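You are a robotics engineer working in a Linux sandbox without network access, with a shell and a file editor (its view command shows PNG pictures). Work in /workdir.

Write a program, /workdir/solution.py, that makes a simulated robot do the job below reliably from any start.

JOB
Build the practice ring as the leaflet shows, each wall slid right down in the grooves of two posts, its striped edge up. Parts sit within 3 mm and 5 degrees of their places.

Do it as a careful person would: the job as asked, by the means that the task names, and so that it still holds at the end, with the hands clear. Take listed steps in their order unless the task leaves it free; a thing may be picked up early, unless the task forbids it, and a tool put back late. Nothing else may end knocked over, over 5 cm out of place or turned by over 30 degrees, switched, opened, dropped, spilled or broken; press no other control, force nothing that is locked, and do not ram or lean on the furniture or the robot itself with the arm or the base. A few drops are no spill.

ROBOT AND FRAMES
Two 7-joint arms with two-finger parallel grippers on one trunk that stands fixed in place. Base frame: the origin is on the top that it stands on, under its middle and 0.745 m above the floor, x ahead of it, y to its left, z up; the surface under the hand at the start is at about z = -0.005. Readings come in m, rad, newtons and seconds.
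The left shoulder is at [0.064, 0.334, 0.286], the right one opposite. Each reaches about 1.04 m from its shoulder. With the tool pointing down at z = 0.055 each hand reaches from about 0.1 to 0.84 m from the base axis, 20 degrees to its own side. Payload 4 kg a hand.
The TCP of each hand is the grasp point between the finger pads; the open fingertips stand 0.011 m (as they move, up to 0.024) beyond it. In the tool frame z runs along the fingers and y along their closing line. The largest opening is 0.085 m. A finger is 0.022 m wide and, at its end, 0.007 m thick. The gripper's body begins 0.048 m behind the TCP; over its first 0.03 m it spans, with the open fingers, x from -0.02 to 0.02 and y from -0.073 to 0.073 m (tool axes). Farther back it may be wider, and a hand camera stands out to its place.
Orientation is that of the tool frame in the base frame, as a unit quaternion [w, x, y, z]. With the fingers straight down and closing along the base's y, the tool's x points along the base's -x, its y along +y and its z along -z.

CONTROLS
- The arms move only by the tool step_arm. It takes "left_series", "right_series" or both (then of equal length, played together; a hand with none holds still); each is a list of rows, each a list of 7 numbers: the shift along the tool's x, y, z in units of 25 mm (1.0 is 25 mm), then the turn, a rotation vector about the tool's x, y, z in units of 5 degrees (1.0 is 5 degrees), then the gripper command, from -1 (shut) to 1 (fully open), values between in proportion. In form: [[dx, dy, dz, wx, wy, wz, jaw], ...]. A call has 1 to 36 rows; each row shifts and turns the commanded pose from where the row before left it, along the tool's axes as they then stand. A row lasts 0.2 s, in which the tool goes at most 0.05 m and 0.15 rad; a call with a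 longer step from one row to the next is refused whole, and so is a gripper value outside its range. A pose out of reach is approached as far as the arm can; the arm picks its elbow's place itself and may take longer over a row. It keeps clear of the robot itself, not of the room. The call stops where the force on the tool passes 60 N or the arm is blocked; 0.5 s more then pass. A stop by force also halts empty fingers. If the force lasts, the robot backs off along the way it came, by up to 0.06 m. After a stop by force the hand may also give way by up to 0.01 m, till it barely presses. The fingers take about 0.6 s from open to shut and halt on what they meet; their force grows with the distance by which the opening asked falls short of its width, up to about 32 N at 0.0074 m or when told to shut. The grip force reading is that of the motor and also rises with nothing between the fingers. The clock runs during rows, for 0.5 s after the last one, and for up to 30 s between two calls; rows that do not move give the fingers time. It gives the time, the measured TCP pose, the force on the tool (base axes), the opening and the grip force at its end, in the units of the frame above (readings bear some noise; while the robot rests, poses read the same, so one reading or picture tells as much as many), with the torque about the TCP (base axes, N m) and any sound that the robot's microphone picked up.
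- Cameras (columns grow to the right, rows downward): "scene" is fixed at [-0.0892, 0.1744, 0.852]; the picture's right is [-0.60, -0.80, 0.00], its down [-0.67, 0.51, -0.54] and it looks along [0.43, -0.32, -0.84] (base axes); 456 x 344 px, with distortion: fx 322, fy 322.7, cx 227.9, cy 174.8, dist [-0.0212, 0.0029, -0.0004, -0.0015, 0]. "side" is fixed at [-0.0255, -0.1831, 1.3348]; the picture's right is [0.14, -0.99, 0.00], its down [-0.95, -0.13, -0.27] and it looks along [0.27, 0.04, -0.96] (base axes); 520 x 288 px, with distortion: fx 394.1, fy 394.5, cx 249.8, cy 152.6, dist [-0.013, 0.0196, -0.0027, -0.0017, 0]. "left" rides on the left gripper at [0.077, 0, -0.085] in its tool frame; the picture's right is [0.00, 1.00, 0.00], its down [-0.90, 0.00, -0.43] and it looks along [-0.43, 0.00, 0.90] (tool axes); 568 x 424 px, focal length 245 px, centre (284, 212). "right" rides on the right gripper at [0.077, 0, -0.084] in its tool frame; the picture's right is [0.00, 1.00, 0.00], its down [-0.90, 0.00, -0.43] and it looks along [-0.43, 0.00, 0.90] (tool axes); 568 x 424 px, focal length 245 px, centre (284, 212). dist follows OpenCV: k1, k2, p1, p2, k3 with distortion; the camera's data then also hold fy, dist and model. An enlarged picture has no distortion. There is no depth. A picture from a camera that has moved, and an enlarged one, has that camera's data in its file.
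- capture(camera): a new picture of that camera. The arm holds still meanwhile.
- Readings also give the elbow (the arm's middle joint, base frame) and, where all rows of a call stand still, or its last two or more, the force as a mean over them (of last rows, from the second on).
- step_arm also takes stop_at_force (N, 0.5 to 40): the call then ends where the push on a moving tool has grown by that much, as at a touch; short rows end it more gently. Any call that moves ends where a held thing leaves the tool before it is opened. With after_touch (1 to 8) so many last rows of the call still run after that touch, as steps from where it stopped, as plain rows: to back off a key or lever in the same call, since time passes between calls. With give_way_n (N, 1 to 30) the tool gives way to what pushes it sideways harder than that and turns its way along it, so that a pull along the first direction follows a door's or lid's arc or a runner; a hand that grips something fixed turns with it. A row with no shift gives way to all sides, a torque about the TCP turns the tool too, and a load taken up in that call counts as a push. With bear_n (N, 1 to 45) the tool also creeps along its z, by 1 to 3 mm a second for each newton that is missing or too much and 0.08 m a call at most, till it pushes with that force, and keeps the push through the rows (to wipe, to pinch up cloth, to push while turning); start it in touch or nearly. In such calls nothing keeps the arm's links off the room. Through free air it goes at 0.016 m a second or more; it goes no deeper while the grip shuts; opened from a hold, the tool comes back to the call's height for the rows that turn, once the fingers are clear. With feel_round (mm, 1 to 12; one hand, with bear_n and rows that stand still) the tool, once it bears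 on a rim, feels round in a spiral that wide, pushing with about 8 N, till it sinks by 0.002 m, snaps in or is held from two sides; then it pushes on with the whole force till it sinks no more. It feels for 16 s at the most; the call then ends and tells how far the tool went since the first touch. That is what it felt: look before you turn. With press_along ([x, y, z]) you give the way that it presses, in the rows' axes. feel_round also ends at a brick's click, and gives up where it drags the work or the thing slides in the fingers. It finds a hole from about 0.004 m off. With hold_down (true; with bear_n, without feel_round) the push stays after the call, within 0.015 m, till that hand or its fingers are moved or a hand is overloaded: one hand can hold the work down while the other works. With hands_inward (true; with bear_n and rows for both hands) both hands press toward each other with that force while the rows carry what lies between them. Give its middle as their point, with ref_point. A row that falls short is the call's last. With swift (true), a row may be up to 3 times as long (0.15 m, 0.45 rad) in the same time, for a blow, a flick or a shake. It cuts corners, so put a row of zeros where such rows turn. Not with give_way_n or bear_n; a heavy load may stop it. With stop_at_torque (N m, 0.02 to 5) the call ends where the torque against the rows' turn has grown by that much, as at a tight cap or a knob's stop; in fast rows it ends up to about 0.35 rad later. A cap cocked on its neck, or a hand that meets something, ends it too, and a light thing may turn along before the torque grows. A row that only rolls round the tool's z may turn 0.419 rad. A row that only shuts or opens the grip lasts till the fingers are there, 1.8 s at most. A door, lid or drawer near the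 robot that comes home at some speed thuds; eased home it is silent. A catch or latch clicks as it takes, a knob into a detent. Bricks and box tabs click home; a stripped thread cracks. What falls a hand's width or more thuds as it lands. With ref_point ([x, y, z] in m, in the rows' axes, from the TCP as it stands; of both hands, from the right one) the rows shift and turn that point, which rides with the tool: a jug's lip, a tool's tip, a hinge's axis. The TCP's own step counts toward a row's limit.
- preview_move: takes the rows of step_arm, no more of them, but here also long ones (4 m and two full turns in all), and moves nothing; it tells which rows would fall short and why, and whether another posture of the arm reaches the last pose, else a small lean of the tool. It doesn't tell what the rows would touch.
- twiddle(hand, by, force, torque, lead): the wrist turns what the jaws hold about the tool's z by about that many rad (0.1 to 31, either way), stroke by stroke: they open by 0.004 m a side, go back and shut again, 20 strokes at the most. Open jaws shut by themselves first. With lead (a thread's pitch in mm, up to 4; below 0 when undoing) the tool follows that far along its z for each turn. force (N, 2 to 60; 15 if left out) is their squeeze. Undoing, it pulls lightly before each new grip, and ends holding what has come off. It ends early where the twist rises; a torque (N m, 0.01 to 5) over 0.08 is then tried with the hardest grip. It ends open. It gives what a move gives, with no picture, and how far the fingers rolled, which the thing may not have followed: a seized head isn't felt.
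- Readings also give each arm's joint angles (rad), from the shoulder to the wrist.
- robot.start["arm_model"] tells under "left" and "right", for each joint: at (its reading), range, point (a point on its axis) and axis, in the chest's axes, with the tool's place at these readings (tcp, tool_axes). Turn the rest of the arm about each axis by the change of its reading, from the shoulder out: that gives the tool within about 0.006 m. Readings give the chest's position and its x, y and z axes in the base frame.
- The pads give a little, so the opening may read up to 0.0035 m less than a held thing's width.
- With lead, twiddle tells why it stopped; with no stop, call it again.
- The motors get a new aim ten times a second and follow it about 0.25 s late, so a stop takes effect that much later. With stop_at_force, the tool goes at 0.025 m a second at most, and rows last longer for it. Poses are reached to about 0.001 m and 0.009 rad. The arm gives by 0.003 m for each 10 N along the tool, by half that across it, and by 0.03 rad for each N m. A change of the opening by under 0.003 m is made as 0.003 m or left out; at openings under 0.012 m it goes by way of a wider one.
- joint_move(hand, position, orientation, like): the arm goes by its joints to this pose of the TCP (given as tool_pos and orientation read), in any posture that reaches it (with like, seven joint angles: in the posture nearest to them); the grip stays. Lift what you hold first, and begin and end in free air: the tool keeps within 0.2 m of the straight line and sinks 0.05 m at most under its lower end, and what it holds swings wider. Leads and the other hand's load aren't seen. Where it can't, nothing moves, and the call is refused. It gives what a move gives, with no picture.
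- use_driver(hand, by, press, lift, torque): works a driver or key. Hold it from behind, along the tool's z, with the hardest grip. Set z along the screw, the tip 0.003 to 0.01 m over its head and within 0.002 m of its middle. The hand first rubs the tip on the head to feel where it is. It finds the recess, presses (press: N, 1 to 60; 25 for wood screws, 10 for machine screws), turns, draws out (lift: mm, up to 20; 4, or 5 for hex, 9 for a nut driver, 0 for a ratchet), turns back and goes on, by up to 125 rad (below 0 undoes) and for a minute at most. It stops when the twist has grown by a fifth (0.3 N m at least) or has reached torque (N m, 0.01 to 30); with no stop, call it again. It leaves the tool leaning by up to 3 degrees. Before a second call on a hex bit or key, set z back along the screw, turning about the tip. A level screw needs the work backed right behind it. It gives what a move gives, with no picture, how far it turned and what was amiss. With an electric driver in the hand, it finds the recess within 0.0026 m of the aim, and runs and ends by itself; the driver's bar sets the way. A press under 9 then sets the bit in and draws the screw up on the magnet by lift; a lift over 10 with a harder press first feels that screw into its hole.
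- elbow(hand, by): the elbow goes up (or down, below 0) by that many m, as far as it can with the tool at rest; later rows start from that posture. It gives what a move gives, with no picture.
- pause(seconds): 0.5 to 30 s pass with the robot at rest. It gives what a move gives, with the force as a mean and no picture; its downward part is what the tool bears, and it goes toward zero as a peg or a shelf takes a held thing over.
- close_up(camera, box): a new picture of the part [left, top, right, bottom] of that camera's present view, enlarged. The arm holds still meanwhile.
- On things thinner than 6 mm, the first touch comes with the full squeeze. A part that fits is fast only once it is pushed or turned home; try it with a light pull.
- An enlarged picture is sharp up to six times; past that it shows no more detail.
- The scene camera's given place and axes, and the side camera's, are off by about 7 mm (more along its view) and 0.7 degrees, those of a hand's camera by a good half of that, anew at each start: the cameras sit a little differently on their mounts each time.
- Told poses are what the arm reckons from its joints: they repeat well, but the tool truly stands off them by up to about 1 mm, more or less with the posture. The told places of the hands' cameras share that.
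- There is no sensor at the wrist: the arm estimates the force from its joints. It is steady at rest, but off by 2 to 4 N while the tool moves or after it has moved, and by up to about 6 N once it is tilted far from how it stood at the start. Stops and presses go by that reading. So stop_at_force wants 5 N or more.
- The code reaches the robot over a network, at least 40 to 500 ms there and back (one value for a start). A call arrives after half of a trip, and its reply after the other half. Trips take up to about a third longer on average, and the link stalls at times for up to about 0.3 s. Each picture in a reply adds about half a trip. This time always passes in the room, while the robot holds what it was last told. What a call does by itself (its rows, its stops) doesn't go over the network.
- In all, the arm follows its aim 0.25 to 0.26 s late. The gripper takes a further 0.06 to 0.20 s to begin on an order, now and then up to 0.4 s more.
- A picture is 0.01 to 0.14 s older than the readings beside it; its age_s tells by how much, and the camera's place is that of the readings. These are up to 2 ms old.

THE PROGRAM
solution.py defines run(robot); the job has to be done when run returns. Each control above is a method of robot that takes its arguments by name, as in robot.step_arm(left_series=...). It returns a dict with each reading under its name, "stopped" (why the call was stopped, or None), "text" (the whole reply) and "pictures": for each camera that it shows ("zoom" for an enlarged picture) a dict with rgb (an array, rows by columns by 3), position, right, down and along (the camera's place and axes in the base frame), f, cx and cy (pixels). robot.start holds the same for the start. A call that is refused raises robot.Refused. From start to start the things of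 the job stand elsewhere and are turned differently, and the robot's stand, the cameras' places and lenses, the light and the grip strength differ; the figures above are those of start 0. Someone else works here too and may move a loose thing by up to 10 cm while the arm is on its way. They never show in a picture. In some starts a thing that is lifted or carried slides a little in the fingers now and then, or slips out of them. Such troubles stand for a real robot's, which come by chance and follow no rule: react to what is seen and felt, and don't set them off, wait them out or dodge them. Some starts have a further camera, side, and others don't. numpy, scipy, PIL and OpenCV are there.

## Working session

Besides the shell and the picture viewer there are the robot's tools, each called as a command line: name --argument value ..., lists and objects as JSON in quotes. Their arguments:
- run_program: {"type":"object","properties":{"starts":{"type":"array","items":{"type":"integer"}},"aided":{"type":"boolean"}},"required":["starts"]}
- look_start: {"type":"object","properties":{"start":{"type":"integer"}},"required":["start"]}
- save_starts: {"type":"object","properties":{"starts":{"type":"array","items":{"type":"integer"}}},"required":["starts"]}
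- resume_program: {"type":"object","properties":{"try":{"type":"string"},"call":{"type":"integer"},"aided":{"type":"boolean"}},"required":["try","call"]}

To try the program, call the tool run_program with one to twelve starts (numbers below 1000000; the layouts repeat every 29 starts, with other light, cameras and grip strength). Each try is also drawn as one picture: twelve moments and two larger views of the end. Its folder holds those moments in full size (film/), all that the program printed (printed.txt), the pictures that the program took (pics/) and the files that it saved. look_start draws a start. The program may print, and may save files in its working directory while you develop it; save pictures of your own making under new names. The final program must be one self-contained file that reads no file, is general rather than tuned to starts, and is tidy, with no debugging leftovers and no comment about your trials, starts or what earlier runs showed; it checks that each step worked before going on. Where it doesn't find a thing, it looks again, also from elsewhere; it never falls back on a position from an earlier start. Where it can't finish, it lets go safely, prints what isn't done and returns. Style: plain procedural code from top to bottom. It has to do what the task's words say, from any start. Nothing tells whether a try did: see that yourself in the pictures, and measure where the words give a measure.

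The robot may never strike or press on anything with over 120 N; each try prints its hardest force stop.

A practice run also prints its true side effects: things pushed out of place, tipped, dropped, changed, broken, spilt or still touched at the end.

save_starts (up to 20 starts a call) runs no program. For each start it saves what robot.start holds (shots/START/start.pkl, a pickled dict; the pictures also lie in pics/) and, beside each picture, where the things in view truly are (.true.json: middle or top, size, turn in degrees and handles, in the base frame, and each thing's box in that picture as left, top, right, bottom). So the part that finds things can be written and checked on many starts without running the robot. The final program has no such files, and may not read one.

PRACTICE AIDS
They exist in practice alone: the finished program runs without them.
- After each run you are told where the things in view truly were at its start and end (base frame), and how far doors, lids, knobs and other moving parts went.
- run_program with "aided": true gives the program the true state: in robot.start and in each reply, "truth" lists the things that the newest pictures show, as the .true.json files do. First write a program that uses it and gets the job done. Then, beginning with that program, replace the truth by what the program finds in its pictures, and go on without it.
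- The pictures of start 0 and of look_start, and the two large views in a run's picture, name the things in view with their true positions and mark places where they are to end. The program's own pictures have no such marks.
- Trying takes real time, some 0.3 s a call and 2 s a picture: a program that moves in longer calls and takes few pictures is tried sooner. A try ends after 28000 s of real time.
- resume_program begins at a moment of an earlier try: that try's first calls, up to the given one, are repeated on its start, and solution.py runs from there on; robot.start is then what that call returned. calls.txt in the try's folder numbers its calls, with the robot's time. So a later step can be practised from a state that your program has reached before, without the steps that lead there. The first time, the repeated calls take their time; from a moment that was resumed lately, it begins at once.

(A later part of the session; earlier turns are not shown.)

run_program --starts '[59,60,62,63,64,65,66,79]'

```text
start 59: the program ran to its end; ended at 1612 s after 893 calls; force stops 0; side effects: none; picture: runs/020_start59/film.png
truly, at the start (base frame, m): practice ring board middle [0.223, 0.075, 0.018], turned -78.0 degrees; corner post middle [-0.028, 0.27, 0.035], turned 26.0 degrees; ring wall middle [0.279, -0.123, 0.038], turned -10.0 degrees; corner post middle [0.061, 0.227, 0.035], turned -116.0 degrees; ring wall middle [0.273, -0.158, 0.038], turned -10.0 degrees; corner post middle [0.165, 0.243, 0.035], turned 167.0 degrees; ring wall middle [0.267, -0.193, 0.038], turned -10.0 degrees; corner post middle [0.192, 0.352, 0.035], turned -156.0 degrees; ring wall middle [0.261, -0.229, 0.038], turned -10.0 degrees; pit lid middle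 [0.254, 0.308, 0.006], turned -149.0 degrees; small yellow tyre middle [0.252, 0.403, 0.005], turned 178.0 degrees; leaflet middle [0.474, 0.126, 0.131], turned -73.0 degrees; wall holder middle [0.27, -0.176, 0.011], turned -100.0 degrees
truly, at the end (base frame, m): practice ring board middle [0.223, 0.075, 0.018], turned -78.0 degrees; corner post middle [0.299, 0.194, 0.039], turned -168.0 degrees; ring wall middle [0.201, 0.173, 0.044], turned 12.0 degrees; corner post middle [0.147, -0.045, 0.039], turned 12.0 degrees; ring wall middle [0.125, 0.054, 0.044], turned 102.0 degrees; corner post middle [0.104, 0.151, 0.039], turned -78.0 degrees; ring wall middle [0.32, 0.096, 0.044], turned -78.0 degrees; corner post middle [0.342, -0.002, 0.039], turned 102.0 degrees; ring wall middle [0.244, -0.023, 0.044], turned 13.0 degrees; pit lid middle [0.276, 0.086, 0.01], turned -168.0 degrees; small yellow tyre middle [0.21, 0.133, 0.023], turned -140.0 degrees
The ring is built.

start 60: the program ran to its end; ended at 894 s after 528 calls; force stops 0; side effects: none; picture: runs/020_start60/film.png
truly, at the start (base frame, m): practice ring board middle [0.285, 0.021, 0.015], turned -99.0 degrees; corner post middle [0.072, 0.236, 0.032], turned -177.0 degrees; ring wall middle [0.309, -0.189, 0.035], turned 22.0 degrees; corner post middle [0.017, 0.215, 0.032], turned -177.0 degrees; ring wall middle [0.322, -0.222, 0.035], turned 22.0 degrees; corner post middle [0.023, 0.123, 0.032], turned 66.0 degrees; ring wall middle [0.336, -0.256, 0.035], turned 22.0 degrees; corner post middle [0.268, 0.205, 0.032], turned -49.0 degrees; ring wall middle [0.35, -0.289, 0.035], turned 22.0 degrees; pit lid middle [0.336, 0.21, 0.003], turned -98.0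 degrees; small yellow tyre middle [0.143, 0.285, 0.002], turned -146.0 degrees; leaflet middle [0.544, 0.016, 0.127], turned -89.0 degrees; wall holder middle [0.329, -0.239, 0.008], turned -68.0 degrees; steel thumb nut middle [0.32, 0.362, 0.002], turned 91.0 degrees
truly, at the end (base frame, m): practice ring board middle [0.285, 0.021, 0.015], turned -99.0 degrees; corner post middle [0.367, -0.093, 0.036], turned 81.0 degrees; ring wall middle [0.186, 0.038, 0.041], turned 81.0 degrees; corner post middle [0.202, 0.136, 0.036], turned -99.0 degrees; ring wall middle [0.383, 0.005, 0.041], turned 81.0 degrees; corner post middle [0.17, -0.061, 0.036], turned -9.0 degrees; ring wall middle [0.301, 0.121, 0.041], turned 171.0 degrees; corner post middle [0.4, 0.104, 0.036], turned 170.0 degrees; ring wall middle [0.269, -0.077, 0.041], turned 171.0 degrees; pit lid middle [0.339, 0.013, 0.007], turned 171.0 degrees; small yellow tyre middle [0.294, 0.081, 0.02], turned 145.0 degrees
The ring is built.

start 62: the program ran to its end; ended at 1010 s after 605 calls; force stops 0; side effects: none; picture: runs/020_start62/film.png
truly, at the start (base frame, m): practice ring board middle [0.289, -0.019, 0.02], turned -102.0 degrees; corner post middle [0.245, 0.171, 0.037], turned -47.0 degrees; ring wall middle [0.282, -0.226, 0.04], turned -3.0 degrees; corner post middle [0.329, 0.3, 0.037], turned -6.0 degrees; ring wall middle [0.28, -0.262, 0.04], turned -3.0 degrees; corner post middle [0.423, 0.156, 0.037], turned 2.0 degrees; ring wall middle [0.279, -0.298, 0.04], turned -3.0 degrees; corner post middle [0.316, 0.166, 0.037], turned 55.0 degrees; ring wall middle [0.277, -0.334, 0.04], turned -3.0 degrees; pit lid middle [0.37, 0.223, 0.008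], turned 32.0 degrees; small yellow tyre middle [0.17, 0.247, 0.007], turned -104.0 degrees; leaflet middle [0.584, -0.018, 0.132], turned -97.0 degrees; wall holder middle [0.28, -0.28, 0.013], turned -93.0 degrees; steel thumb nut middle [0.398, 0.338, 0.007], turned 86.0 degrees; white gear middle [0.335, 0.372, 0.008], turned -94.0 degrees
truly, at the end (base frame, m): practice ring board middle [0.289, -0.019, 0.02], turned -102.0 degrees; corner post middle [0.213, 0.1, 0.041], turned -102.0 degrees; ring wall middle [0.192, 0.002, 0.046], turned 78.0 degrees; corner post middle [0.408, 0.058, 0.041], turned 167.0 degrees; ring wall middle [0.31, 0.079, 0.046], turned 168.0 degrees; corner post middle [0.366, -0.137, 0.041], turned 78.0 degrees; ring wall middle [0.387, -0.039, 0.046], turned -102.0 degrees; corner post middle [0.171, -0.096, 0.041], turned -12.0 degrees; ring wall middle [0.268, -0.116, 0.046], turned -12.0 degrees; pit lid middle [0.343, -0.03, 0.012], turned 78.0 degrees; small yellow tyre middle [0.301, 0.04, 0.025], turned -176.0 degrees
The ring is built.

start 63: the program ran to its end; ended at 1050 s after 614 calls; force stops 0; side effects: none; picture: runs/020_start63/film.png
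truly, at the start (base frame, m): practice ring board middle [0.44, -0.444, 0.011], turned -135.0 degrees; corner post middle [0.233, -0.395, 0.028], turned -31.0 degrees; ring wall middle [0.566, -0.613, 0.031], turned 19.0 degrees; corner post middle [0.223, -0.332, 0.028], turned 130.0 degrees; ring wall middle [0.578, -0.647, 0.031], turned 19.0 degrees; corner post middle [0.338, -0.27, 0.028], turned -27.0 degrees; ring wall middle [0.589, -0.681, 0.031], turned 19.0 degrees; corner post middle [0.282, -0.256, 0.028], turned -31.0 degrees; ring wall middle [0.601, -0.715, 0.031], turned 19.0 degrees; pit lid middle [0.439, -0.19, -0.001], turned -50.0 degrees; small yellow tyre middle [0.458, -0.075, -0.002], turned 15.0 degrees; steel thumb nut middle [0.318, -0.027, -0.002], turned 128.0 degrees; steel thumb nut middle [0.352, -0.07, -0.002], turned 128.0 degrees; leaflet middle [0.381, 0.206, 0.124], turned -52.0 degrees; white gear middle [0.283, -0.087, -0.001], turned -52.0 degrees; top plate middle [0.221, 0.081, 0.005], turned -52.0 degrees
truly, at the end (base frame, m): practice ring board middle [0.44, -0.444, 0.011], turned -135.0 degrees; corner post middle [0.582, -0.445, 0.032], turned 135.0 degrees; ring wall middle [0.37, -0.372, 0.037], turned 45.0 degrees; corner post middle [0.441, -0.303, 0.032], turned -135.0 degrees; ring wall middle [0.37, -0.514, 0.037], turned 135.0 degrees; corner post middle [0.44, -0.585, 0.032], turned 44.0 degrees; ring wall middle [0.512, -0.374, 0.037], turned 135.0 degrees; corner post middle [0.299, -0.443, 0.032], turned -45.0 degrees; ring wall middle [0.511, -0.516, 0.037], turned 45.0 degrees; pit lid middle [0.479, -0.483, 0.003], turned -135.0 degrees; small yellow tyre middle [0.484, -0.402, 0.016], turned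 -40.0 degrees
The ring is built.

start 64: the program ran to its end; ended at 911 s after 519 calls; force stops 0; side effects: none; picture: runs/020_start64/film.png
truly, at the start (base frame, m): practice ring board middle [0.406, -0.451, 0.014], turned 123.0 degrees; corner post middle [0.277, -0.345, 0.031], turned -54.0 degrees; ring wall middle [0.552, -0.597, 0.034], turned 0.0 degrees; corner post middle [0.349, -0.231, 0.031], turned -150.0 degrees; ring wall middle [0.552, -0.633, 0.034], turned 0.0 degrees; corner post middle [0.449, -0.24, 0.031], turned 62.0 degrees; ring wall middle [0.552, -0.669, 0.034], turned 0.0 degrees; corner post middle [0.268, -0.153, 0.031], turned -107.0 degrees; ring wall middle [0.552, -0.705, 0.034], turned 0.0 degrees; pit lid middle [0.404, -0.194, 0.002], turned -107.0 degrees; small yellow tyre middle [0.334, -0.297, 0.001], turned -96.0 degrees; leaflet middle [0.625, -0.218, 0.127], turned -70.0 degrees; wall holder middle [0.552, -0.651, 0.007], turned -90.0 degrees; steel thumb nut middle [0.347, -0.057, 0.001], turned 120.0 degrees; leaflet middle [0.414, 0.214, 0.127], turned -60.0 degrees; steel thumb nut middle [0.319, -0.009, 0.001], turned 120.0 degrees
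truly, at the end (base frame, m): practice ring board middle [0.406, -0.451, 0.014], turned 123.0 degrees; corner post middle [0.268, -0.421, 0.035], turned -57.0 degrees; ring wall middle [0.323, -0.505, 0.04], turned -57.0 degrees; corner post middle [0.437, -0.313, 0.035], turned -147.0 degrees; ring wall middle [0.461, -0.536, 0.04], turned -147.0 degrees; corner post middle [0.377, -0.589, 0.035], turned 33.0 degrees; ring wall middle [0.491, -0.397, 0.04], turned 123.0 degrees; corner post middle [0.545, -0.482, 0.035], turned 123.0 degrees; ring wall middle [0.353, -0.367, 0.04], turned 33.0 degrees; pit lid middle [0.36, -0.482, 0.006], turned 33.0 degrees; small yellow tyre middle [0.439, -0.502, 0.019], turned 57.0 degrees
The ring is built.

start 65: the program ran to its end; ended at 966 s after 557 calls; force stops 0; side effects: none; picture: runs/020_start65/film.png
truly, at the start (base frame, m): practice ring board middle [0.298, -0.032, 0.02], turned -93.0 degrees; corner post middle [0.229, 0.186, 0.037], turned -106.0 degrees; ring wall middle [0.328, -0.249, 0.04], turned -13.0 degrees; corner post middle [0.086, 0.135, 0.037], turned 29.0 degrees; ring wall middle [0.32, -0.284, 0.04], turned -13.0 degrees; corner post middle [0.306, 0.225, 0.037], turned 74.0 degrees; ring wall middle [0.313, -0.319, 0.04], turned -13.0 degrees; corner post middle [0.17, 0.208, 0.037], turned 130.0 degrees; ring wall middle [0.305, -0.355, 0.04], turned -13.0 degrees; pit lid middle [0.388, 0.174, 0.008], turned -55.0 degrees; small yellow tyre middle [0.314, 0.164, 0.007], turned 144.0 degrees; leaflet middle [0.572, 0.031, 0.132], turned -83.0 degrees; wall holder middle [0.317, -0.302, 0.013], turned -103.0 degrees; steel thumb nut middle [0.379,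 0.324, 0.007], turned 91.0 degrees
truly, at the end (base frame, m): practice ring board middle [0.298, -0.032, 0.02], turned -93.0 degrees; corner post middle [0.202, 0.073, 0.041], turned -93.0 degrees; ring wall middle [0.293, -0.132, 0.046], turned -3.0 degrees; corner post middle [0.403, 0.063, 0.041], turned 177.0 degrees; ring wall middle [0.198, -0.027, 0.046], turned 87.0 degrees; corner post middle [0.193, -0.127, 0.041], turned -3.0 degrees; ring wall middle [0.398, -0.037, 0.046], turned -93.0 degrees; corner post middle [0.393, -0.137, 0.041], turned 87.0 degrees; ring wall middle [0.303, 0.068, 0.046], turned 177.0 degrees; pit lid middle [0.353, -0.034, 0.012], turned -93.0 degrees; small yellow tyre middle [0.301, 0.028, 0.025], turned 141.0 degrees
The ring is built.

start 66: the program ran to its end; ended at 731 s after 450 calls; force stops 0; side effects: none; picture: runs/020_start66/film.png
truly, at the start (base frame, m): practice ring board middle [0.517, -0.448, 0.018], turned -153.0 degrees; corner post middle [0.214, -0.35, 0.035], turned -153.0 degrees; ring wall middle [0.551, -0.678, 0.038], turned 48.0 degrees; corner post middle [0.284, -0.385, 0.035], turned -87.0 degrees; ring wall middle [0.578, -0.702, 0.038], turned 48.0 degrees; corner post middle [0.42, -0.279, 0.035], turned -143.0 degrees; ring wall middle [0.605, -0.727, 0.038], turned 48.0 degrees; corner post middle [0.368, -0.274, 0.035], turned -157.0 degrees; ring wall middle [0.631, -0.751, 0.038], turned 48.0 degrees; pit lid middle [0.451, -0.208, 0.006], turned 97.0 degrees; small yellow tyre middle [0.316, -0.25, 0.005], turned -170.0 degrees; leaflet middle [0.429, 0.157, 0.13], turned -59.0 degrees; steel thumb nut middle [0.368, -0.115, 0.005], turned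 121.0 degrees; steel thumb nut middle [0.339, -0.068, 0.005], turned 121.0 degrees; leaflet middle [0.728, -0.298, 0.13], turned -56.0 degrees; white gear middle [0.297, -0.123, 0.006], turned -59.0 degrees
truly, at the end (base frame, m): practice ring board middle [0.517, -0.448, 0.018], turned -153.0 degrees; corner post middle [0.474, -0.582, 0.039], turned 28.0 degrees; ring wall middle [0.428, -0.493, 0.044], turned 117.0 degrees; corner post middle [0.652, -0.492, 0.039], turned 117.0 degrees; ring wall middle [0.472, -0.36, 0.044], turned -153.0 degrees; corner post middle [0.561, -0.314, 0.039], turned -153.0 degrees; ring wall middle [0.607, -0.403, 0.044], turned -63.0 degrees; corner post middle [0.383, -0.405, 0.039], turned -63.0 degrees; ring wall middle [0.563, -0.537, 0.044], turned 27.0 degrees; pit lid middle [0.542, -0.497, 0.01], turned 28.0 degrees; small yellow tyre middle [0.571, -0.421, 0.023], turned 38.0 degrees
The ring is built.

start 79: the program ran to its end; ended at 878 s after 515 calls; force stops 0; side effects: none; picture: runs/020_start79/film.png
truly, at the start (base frame, m): practice ring board middle [0.304, 0.085, 0.014], turned -81.0 degrees; corner post middle [0.102, 0.053, 0.031], turned -47.0 degrees; ring wall middle [0.311, -0.118, 0.034], turned 9.0 degrees; corner post middle [-0.016, 0.237, 0.031], turned -179.0 degrees; ring wall middle [0.317, -0.153, 0.034], turned 9.0 degrees; corner post middle [0.101, 0.175, 0.031], turned 32.0 degrees; ring wall middle [0.323, -0.189, 0.034], turned 9.0 degrees; corner post middle [0.112, 0.238, 0.031], turned 64.0 degrees; ring wall middle [0.328, -0.224, 0.034], turned 9.0 degrees; pit lid middle [0.231, 0.3, 0.002], turned -84.0 degrees; small yellow tyre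 middle [0.305, 0.369, 0.001], turned -83.0 degrees; leaflet middle [0.544, 0.16, 0.126], turned -75.0 degrees; wall holder middle [0.32, -0.171, 0.007], turned -81.0 degrees; steel thumb nut middle [0.244, 0.444, 0.001], turned 105.0 degrees
truly, at the end (base frame, m): practice ring board middle [0.304, 0.085, 0.014], turned -81.0 degrees; corner post middle [0.418, 0.001, 0.035], turned 100.0 degrees; ring wall middle [0.402, 0.1, 0.04], turned -81.0 degrees; corner post middle [0.22, -0.03, 0.035], turned 9.0 degrees; ring wall middle [0.289, 0.184, 0.04], turned -171.0 degrees; corner post middle [0.387, 0.199, 0.035], turned -172.0 degrees; ring wall middle [0.319, -0.015, 0.04], turned 9.0 degrees; corner post middle [0.19, 0.168, 0.035], turned -81.0 degrees; ring wall middle [0.206, 0.068, 0.04], turned 99.0 degrees; pit lid middle [0.358, 0.093, 0.006], turned 99.0 degrees; small yellow tyre middle [0.295, 0.143, 0.019], turned -134.0 degrees
The ring is built.
```

```bash
cd /workdir && ls runs/020_start59 && python3 rs.py 020 25
```

```text
calls.txt
film
film.png
fits.pkl
job.pkl
log.txt
pics
printed.txt
solution.py
== 59 The ring is built. | plans 18 calls 888
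   284 PLAN post None left 4.207 [191.8 351.2 35.83 0 -0 -155.6] [-3 0 26 0 156 0]
   305 LOST post [0.213 0.337 0.209]
   366 PLAN post None pass left 11.675 [310.2 378.8 8.35 76.94 55.65 56.45] [0 8 -0 -0 127 -127]
   379 PLAN pass post 3 right 6.042 [280 120 257.4 45.01 0 0]
   387 held 0.920 [0.21 -2.74 0.17 -0.02 0.04 -0.08]
   387 PLAN pass post 3 right 6.001 [280 120 256.3 45 0 -0.06]
   397 sight post 0.125 [-0.24 -0.89 0.3 0.02 -0.01 -0.01]
   423 PLAN post None left 14.374 [-28.25 269.7 35.36 -0 0.02 26.03] [-0 -16 39 -99 99 44]
   489 LOST post [0.227 0.007 0.14]
   570 PLAN post None pass left 7.188 [161.5 -0.69 26.16 -49.46 -93.21 93.34] [0 -15 -24 -69 69 69]
   589 PLAN pass post 4 right 3.553 [280 -120 159.5 -34.35 68.95 -162.7]
   748 LOST wall [0.313 -0.106 0.342]
   781 PLAN wall None pass right 11.543 [289.5 -84.38 17.78 -90.38 -8.96 24.84] [-50 -13 -2 -82 -0 0]
   798 PLAN pass wall 3 left 5.376 [360 -120 253.7 -48.99 0 -0.06]
== 60 The ring is built. | plans 10 calls 524
   239 held 0.800 [-0.46 -0.21 -12.95 -0.28 0.88 -0.02]
   335 held 0.870 [-0.02 -2.76 -17.84 -10.77 0.01 -0.02]
   340 held 0.890 [0.02 1.66 -0.98 -3.86 -0.22 -0.02]
== 62 The ring is built. | plans 10 calls 601
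== 63 The ring is built. | plans 11 calls 609
   289 LOST tyre [0.378 -0.203 0.104]
   425 held 0.840 [0.01 0.03 -1.55 0.12 0.29 0.02]
== 64 The ring is built. | plans 10 calls 514
   295 held 0.980 [1.07 -0.07 -1.24 -0.03 0.84 0.02]
== 65 The ring is built. | plans 10 calls 552
   189 LOST lid [0.353 -0.034 0.114]
   253 DROP adopted the lid
   369 held 0.830 [-0.07 -1.04 -2.65 -0.04 -0.21 -0.01]
== 66 The ring is built. | plans 11 calls 446
   152 sight tyre 0.000 [0 0 0 0 -0 0]
   199 held 0.880 [-0.45 0.02 1.77 0.08 0.57 -0.02]
   204 held 0.960 [0.82 -0.01 -2.23 -0.06 -0.08 -0.02]
== 79 The ring is built. | plans 10 calls 511
```

```bash
cd /workdir && cat src/80* src/90*
```

```text
# ---------------------------------------------------------------- handling the parts

#DBG<
def wrench(job, hand):
    return np.r_[job["reading"][hand + "_wrist_force"], job["reading"][hand + "_moment"]]
#DBG>


def sight_part(job, hand, part):
    """Measures a part that keeps still from where the hand stands. Tells whether it was seen."""
    if hand not in job["calibrated"]:
        return False
    view = zoom_on(job, hand, part, 14)
    slack = np.repeat([1.5 * MM, 0.005], 3) if holders(job, part) else resting_slack(part["pose"])
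    pose, share = fit_part([view], part["kind"], part["pose"], 3 * MM, slack)
    log(job, "sight", part["kind"], share, mmdeg(inv(part["pose"]) @ pose))  #DBG
    if share < 0.55:
        return False
    part["pose"] = pose
    if job["held"][hand]:
        part["in hand"] = inv(view["tool"]) @ pose
    return True


def lift(job, hand, back=0.0):
    """Takes the hand back along its fingers, then up until it and what it holds are clear of the kit."""
    start = job["aim"][hand]
    away = start @ shift(z=-back)
    return follow(job, hand, glide(start, away, 0.012) + glide(away, raised(job, away, carried_points(job, hand)), 0.012), rest=1)


def let_go(job, hand, back=BACK_OFF):
    part = job["held"][hand]
    if part:
        job["held"][hand], part["measured"] = None, False
        set_opening(job, hand, gape(part["width"]))
        lift(job, hand, back)


def measure_held(job, hand):
    """Looks whether the part has slid since it was gripped. Tells whether its place is known."""
    part = job["held"][hand]
    if part["kind"] == "wall" or hand not in job["calibrated"]:
        return True
    view = look_closely(job, hand, np.vstack([solid_of(part), solid_of(part) - 0.02 * UP]), 10)
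    view["open"][:] = 1
    seen = fit_held(view, part["kind"], part.get("seen in hand", part["in hand"]), "seen in hand" in part)
    log(job, "held", *job_debug.pop("held", [None]))  #DBG
    part.setdefault("seen in hand", part["in hand"] if seen is None else seen)
    if seen is None:
        return False
    slide = seen @ inv(part["seen in hand"])
    corners = apply(part["in hand"], box_corners(HALF[part["kind"]]))
    if norm(apply(slide, corners) - corners, axis=1).max() > 1.2 * MM:
        part["in hand"], part["seen in hand"] = slide @ part["in hand"], seen
        part["pose"] = view["tool"] @ part["in hand"]
    return True


def reach_for(job, hand, tool):
    """Moves the open fingers round a part. Tells whether they got there without touching."""
    before = tool @ shift(z=-BACK_OFF)
    way = glide(job["aim"][hand], before, 0.01) + glide(before, tool, 0.01)
    return can_follow(job, hand, way) and follow(job, hand, way, rest=2, stop_at_force=9)


def close_on(job, hand, width):
    """Shuts the fingers. Tells whether they hold something of this width, and opens them if not."""
    set_opening(job, hand, 0)
    log(job, "gripped", opening_now(job, hand), width, wrench(job, hand))  #DBG
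    if abs(opening_now(job, hand) - width) < 2.4 * MM + 0.02 * width:
        return True
    set_opening(job, hand, gape(width))
    return False


def note_held(job, plan):
    """Notes that the hand holds the part, and measures how."""
    hand, part = plan["hand"], plan["part"]
    job["held"][hand], part["width"], part["in hand"] = part, plan["grip"]["width"], inv(plan["grip"]["pose"])
    part["pose"] = tool_now(job, hand) @ part["in hand"]
    part.pop("seen in hand", None)
    sight_part(job, hand, part)
    measure_held(job, hand)


def pick(job, plan):
    """Grips the part, if it is still where it was seen, and lifts it. Tells whether that worked."""
    hand, part, grip = plan["hand"], plan["part"], plan["grip"]
    job["opening"][hand] = gape(grip["width"])
    tool = part["pose"] @ grip["pose"]
    if travel(job, hand, raised(job, tool @ shift(z=-BACK_OFF), carried_points(job, hand))):
        part["measured"] = False
        if sight_part(job, hand, part):
            tool, part["came from"] = part["pose"] @ grip["pose"], part["pose"]
            if (reach_for(job, hand, tool) and sight_part(job, hand, part)
                    and norm((part["pose"] @ grip["pose"] - tool)[:3, 3]) < 3 * MM and close_on(job, hand, grip["width"])):
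                note_held(job, plan)
                return lift(job, hand) and measure_held(job, hand)
            lift(job, hand, BACK_OFF)
    job["failed"].append((hand, tool))
    return False


def hand_over(job, giver, places):
    """Passes the held part to the other hand. Returns the plan for that hand, or None."""
    part = job["held"][giver]
    for _ in range(3):
        in_hand = part["in hand"]
        plan = plan_hand_over(job, giver, part, {"pose": inv(in_hand), "width": part["width"]}, places, {})
        if plan["cost"] < NO_PLAN: log(job, "PLAN pass", plan["place"] and plan["place"]["name"], plan["hand"], plan["cost"], mmdeg(plan["meeting"]))  #DBG
        if not (plan["cost"] < NO_PLAN and travel(job, giver, plan["meeting"] @ inv(in_hand)) and measure_held(job, giver)):
            return None
        if part["in hand"] is in_hand:
            break
    taker, grip = plan["hand"], plan["grip"]
    job["opening"][taker] = gape(grip["width"])
    taken = travel(job, taker, part["pose"] @ grip["pose"] @ shift(z=-0.08))
    if taken:
        sight_part(job, taker, part)
        taken = (reach_for(job, taker, part["pose"] @ grip["pose"]) and not has_slipped(job, giver)
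                 and close_on(job, taker, grip["width"]))
        if not taken:
            lift(job, taker, 0.08)
    if taken:
        let_go(job, giver, 0.08)
        note_held(job, plan)
    park(job, giver if taken else taker)
    job["busy"] = taker if taken else giver
    return plan if taken and not has_slipped(job, taker) else None


def bring(job, hand, pose, step, **by_feel):
    """Moves the held part straight toward a pose in the board's frame.

    Returns how far above that pose it ends, which is infinite if it has slipped out.
    """
    part = job["held"][hand]
    if part:
        goal = job["board"] @ pose @ inv(part["in hand"])
        follow(job, hand, glide(job["aim"][hand], goal, step), rest=2, **by_feel)
        log(job, "bring", (pose[:3, 3] * 1000).round(1), "off", mmdeg(inv(job["board"] @ pose) @ part["pose"]), wrench(job, hand))  #DBG
    return (part["pose"] - job["board"] @ pose)[2, 3] if job["held"][hand] else np.inf


def feed_in(job, plan):
    """Lines the held part up by sight and lowers it by feel. Tells whether it went home."""
    hand, part, place, goal = plan["hand"], plan["part"], plan["place"], plan["goal"]
    entry = place["entry"]
    over = shift(z=entry + 0.028) @ goal
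    if not travel(job, hand, job["board"] @ over @ inv(part["in hand"])):
        return False
    for aside in np.array([(0, 0), (0, 0), (0, 0.9), (0, -0.9), (1, 0), (-1, 0), (0, 1.8), (0, -1.8), (2, 0), (-2, 0)]) * MM:
        if not (job["held"][hand] and measure_held(job, hand)):
            return False
        refit_board(job, hand)
        aim = goal @ shift(*aside)
        if not entry:
            return bring(job, hand, shift(z=-MM) @ aim, 1.5 * MM, stop_at_force=7) < 8 * MM
        if (bring(job, hand, shift(z=entry + 3 * MM) @ aim, 3 * MM, stop_at_force=7) < 1.6 * MM
                and bring(job, hand, shift(z=entry - 3.5 * MM) @ aim, 1.2 * MM, stop_at_force=7) < 1.6 * MM):
            if place["let go"]:
                return True
            left = bring(job, hand, shift(z=-2 * MM) @ aim, 2.5 * MM, stop_at_force=10)
            if left < min(0.5 * entry, 0.026):
                return True
        bring(job, hand, over, 8 * MM)
    return False


def put_down(job, hand):
    """Sets down what the hand still holds, on a free spot if it gets there."""
    part = job["held"][hand]
    if not part:
        return
    rests = [job["board"] @ place["pose"] @ frame(yaw=spin)
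             for place in free_places(job, part, rest_places(job, part["kind"])) for spin in (0, np.pi)]
    tools = [pose @ inv(part["in hand"]) for pose in rests + [part["came from"]]]
    known = {}
    for tool in sorted(tools, key=lambda tool: hold_cost(job, hand, tool, part["width"], part, known))[:4]:
        if not job["held"][hand] or travel(job, hand, shift(z=0.04) @ tool):
            break
    if job["held"][hand]:
        fall = solid_of(part)[:, 2].min() - table_height(job)
        follow(job, hand, glide(job["aim"][hand], shift(z=-fall) @ job["aim"][hand], 1.5 * MM), stop_at_force=7)
        let_go(job, hand)


def drag(job, part):
    """Sets the shut fingertips on a part that can't be gripped and draws it toward more room."""
    half, up, known = HALF[part["kind"]], part["pose"][2, :3], {}
    points = apply(part["pose"], box_points(0, half, 0.01))
    around = kit_boxes(job, [part]) + robot_boxes()
    if points[:, 2].min() < table_height(job) + BOARD_THICK / 2:
        around += floor_boxes(job)[1:]

    def room(way):
        return sum(min(0.03, box_distance(around, moved), clutter_distance(job, moved))
                   for moved in np.linspace(points, points + way, 4)[1:])

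    way = max((0.045 * frame(yaw=yaw * DEG)[:3, 0] for yaw in range(0, 360, 20)), key=room)
    options = []
    for hand, along, yaw, pitch in itertools.product(sorted(job["calibrated"]), (0, -0.4, 0.4, -0.8, 0.8),
                                                     range(0, 360, 20), range(-60, 61, 15)):
        inner = along * half * np.eye(3)[half.argmax()]
        top = apply(part["pose"], inner) + np.min((half - np.sign(up) * inner) / (abs(up) + 1e-9)) * UP
        tool = tool_down(top + 0.011 * UP, yaw * DEG, pitch * DEG) @ shift(z=-fingertip(0))
        cost = sum(hold_cost(job, hand, pose, 0, part, known) for pose in (tool @ shift(z=-BACK_OFF), shift(*way) @ tool))
        cost += abs(along) + crowding(job, apply(tool, hand_points(0)), [part])
        options.append({"cost": cost, "hand": hand, "tool": tool})
    plan, part["measured"] = cheapest(options), False
    hand, tool = plan["hand"], plan["tool"]
    log(job, "DROP drag", part["kind"], hand, plan["cost"], way, mmdeg(part["pose"]))  #DBG
    job["opening"][hand] = 0
    before = tool @ shift(z=-BACK_OFF)
    if plan["cost"] < NO_PLAN and travel(job, hand, raised(job, before, hand_points(0))):
        if reach_for(job, hand, tool):
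            follow(job, hand, glide(job["aim"][hand], shift(z=-0.014) @ tool, 1.5 * MM), stop_at_force=7)
            follow(job, hand, glide(job["aim"][hand], shift(*way) @ job["aim"][hand], 3 * MM),
                   bear_n=7, press_along=(-tool[2, :3]).tolist(), stop_at_force=20)
        lift(job, hand, BACK_OFF)
    job["failed"].append((hand, before))


def misfit(job, hand, place):
    """The pose of the part at this place, seen from where the hand stands, against its proper one."""
    part = place["part"]
    refit_board(job, hand)
    part["pose"] = proper = job["board"] @ place["pose"]
    view = zoom_on(job, hand, part, 20)
    slack = {"lid": (1, 1, 3, 80, 80, 30), "tyre": (0.5, 0.5, 3, 10, 10, 0), "post": (0.5, 0.5, 3, 2, 2, 30),
             "wall": (0.5, 0.01, 3, 0.1, 30, 0.1)}[part["kind"]]
    fits = [fit_part([view], part["kind"], shift(z=high * MM) @ proper, 3 * MM, np.array(slack) / 1000) for high in (0, 3, 6, 10)]
    pose, share = fits[0] if fits[0][1] > 0.6 else max(fits, key=lambda fit: fit[1])
    log(job, "misfit", place["name"], share, mmdeg(inv(proper) @ pose))  #DBG
    return inv(proper) @ pose if share > 0.4 else None


def press_home(job, hand, place, off):
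    """Presses with the fingertips on the side of the part that stands highest."""
    half = HALF[place["kind"]]
    spot = np.r_[half[:2] * np.clip(20 * off[2, :2], -0.6, 0.6) * (place["kind"] in ("lid", "wall")), half[2]]
    opening = job["opening"][hand] = 0.016 if place["kind"] == "tyre" else 0
    tools = [job["board"] @ place["pose"] @ tool_down(spot, k * np.pi / 2) @ shift(z=-fingertip(opening)) for k in range(4)]
    tool = min(tools, key=lambda tool: hold_cost(job, hand, shift(z=0.006) @ tool, opening, place["part"], {}))
    if travel(job, hand, shift(z=0.03) @ tool):
        follow(job, hand, glide(job["aim"][hand], shift(z=-3 * MM) @ tool, 1.5 * MM), stop_at_force=12)
        lift(job, hand)


def is_home(off):
    return off is not None and norm(off[:3, 3]) < 1.8 * MM and norm(to_vector(off)[3:]) < 3.5 * DEG


def check_place(job, hand, place):
    """Makes sure that the part sits right, pressing it home if need be. Else it counts as loose."""
    part, proper = place["part"], job["board"] @ place["pose"]
    part["seated"] = part["measured"] = True
    part["pose"] = proper
    if part["kind"] != "wall" and is_home(misfit(job, hand, place)):
        return True
    outward = unit((proper - job["board"])[:3, 3] * [1, 1, 0])
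    for slant in (0.7, -0.7, 0.5):
        hand = look_at(job, proper[:3, 3], 0.25, [hand], unit(slant * outward - UP)) or hand
        off = misfit(job, hand, place)
        if is_home(off):
            return True
        if off is not None and slant != 0.5:
            press_home(job, hand, place, off)
    place["part"], part["seated"], part["measured"] = None, False, False
    return False


def check_ring(job):
    """Looks the finished ring over. Tells for each place whether its part sits right."""
    hand = look_at(job, job["board"][:3, 3], 0.26) or job["busy"]
    doubtful = [place for place in job["places"] if not is_home(misfit(job, hand, place))]
    return [check_place(job, hand, place) for place in doubtful]


def carry_out(job, plan, places):
    if not pick(job, plan):
        plan = None
    for _ in range(2):
        if plan and not plan["place"]:
            plan = hand_over(job, plan["hand"], places)
    if plan and plan["place"]:
        hand, place = plan["hand"], plan["place"]
        if feed_in(job, plan):
            let_go(job, hand)
            if place["name"] and plan["part"]["sure"]:
                place["part"] = plan["part"]
                check_place(job, hand, place)
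        elif job["held"][hand]:
            job["failed"].append((hand, plan["tool"]))
    for hand in HANDS:
        put_down(job, hand)


def note_seated(job):
    """Counts a loose part that is found sitting in a place of its own kind as placed."""
    for place in job["places"]:
        for part in parts_of(job, place["kind"]):
            off = inv(job["board"] @ place["pose"]) @ part["pose"]
            spin = wrap(yaw_of(off), SAME_TURN[part["kind"]] * DEG) * (part["kind"] != "tyre") - yaw_of(off)
            if not place["part"] and not part["seated"] and is_home(off @ frame(yaw=spin)):
                place["part"], part["seated"] = part, True
                log(job, "DROP adopted", place["name"])  #DBG
# ---------------------------------------------------------------- the job

def new_job(robot):
    """What the program knows about the robot and the table."""
    cells = ground_grid(AREA_LOW, AREA_HIGH, MAP_CELL, 0).shape[:2]
    job = {"robot": robot, "reading": robot.start, "busy": None, "calibrated": set(), "board": None,
           "parts": [], "holder": [], "places": ring_places(), "failed": [], "last seen": {},
           "clutter": np.full(cells, len(MAP_LEVELS), np.uint8), "looked at": np.zeros(cells, bool)}
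    for hand in HANDS:
        picture, tool = robot.start["pictures"][hand], tool_now(job, hand)
        outward = tool[:3, 3] - SHOULDER[hand]
        parked = frame(SHOULDER[hand] * [1, 1, 0], np.arctan2(outward[1], outward[0])) @ tool_down((0.36, 0, 0.7), np.pi, 45 * DEG)
        for name, value in (("aim", tool), ("opening", FULL_OPENING), ("held", None), ("park", parked),
                            ("mount", np.eye(4)), ("camera error", np.eye(4)), ("cast", np.zeros(3, np.float32))):
            job.setdefault(name, {})[hand] = value
        view = make_view(job, hand, picture)
        job["mount"][hand] = inv(tool) @ view["told"]
        job.setdefault("lens", {})[hand] = {"f": view["f"], "centre": view["centre"]}
    update_map(job, [])
    return job


def prepare(job):
    """Finds the board, calibrates the cameras on it and takes stock of the table."""
    for hand in HANDS:
        rise(job, hand)
        park(job, hand)
    for hand in HANDS:
        if job["board"] is None:
            job["board"] = find_board(job, look(job, hand))
    for y in (0, -0.2, 0.2, -0.4, 0.4, -0.6, 0.6):
        if job["board"] is None:
            hand = look_at(job, np.array([0.35, y, ROUGH_TABLE]), 0.52, HANDS)
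            job["board"] = find_board(job, look(job, hand)) if hand else None
    if job["board"] is None:
        return False
    views = []
    for hand in HANDS[::-1] * 2:
        if hand not in job["calibrated"] and norm(job["board"][:2, 3] - SHOULDER[hand][:2]) < 0.62:
            views += calibrate(job, hand)
    if views:
        job["table hues"] = table_hues(job, views)
        for kind in HALF:
            note_upright(job, views, kind, AREA_LOW, AREA_HIGH)
        update_map(job, views)
    return bool(views)


def build(job):
    """Fills the places in the leaflet's order, then checks them all once more."""
    checks = drags = 0
    for _ in range(40):
        if not all(gather(job, kind) for kind in HALF):
            return
        note_seated(job)
        empty = [place for place in job["places"] if not place["part"]]
        if not empty:
            checks += 1
            if checks > 2 or all(check_ring(job)):
                return
            continue
        places = [place for place in empty if place["kind"] == empty[0]["kind"]]
        loose = [part for part in parts_of(job, empty[0]["kind"]) if not part["seated"]]
        plan = choose(job, [part for part in loose if not stands_upright(part)], places) or choose(job, loose, places)
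        if plan:
            log(job, "PLAN", plan["part"]["kind"], plan["place"]["name"] if plan["place"] else "None pass", plan["hand"], plan["cost"], mmdeg(plan["part"]["pose"]), mmdeg(plan["grip"]["pose"]).round())  #DBG
            carry_out(job, plan, places)
        elif drags < 4:
            drags += 1
            drag(job, min(loose, key=stands_upright))
        else:
            log(job, "NO PLAN")  #DBG
            return


def run(robot):
    calls = [0]  #DBG
    robot = Counted(robot, calls)  #DBG
    job = new_job(robot)
    job["calls"] = calls  #DBG
    try:
        if prepare(job):
            build(job)
    except robot.Refused as refusal:
        print("The robot refused a call:", refusal)
    finally:  #DBG
        save_debug(job)  #DBG
    for hand in HANDS:
        put_down(job, hand)
    if job["busy"]:
        park(job, job["busy"])
    missing = [place["name"] for place in job["places"] if not place["part"]]
    print("Not in place: " + ", ".join(missing) if missing else "The ring is built.")
    save_debug(job)  #DBG
```

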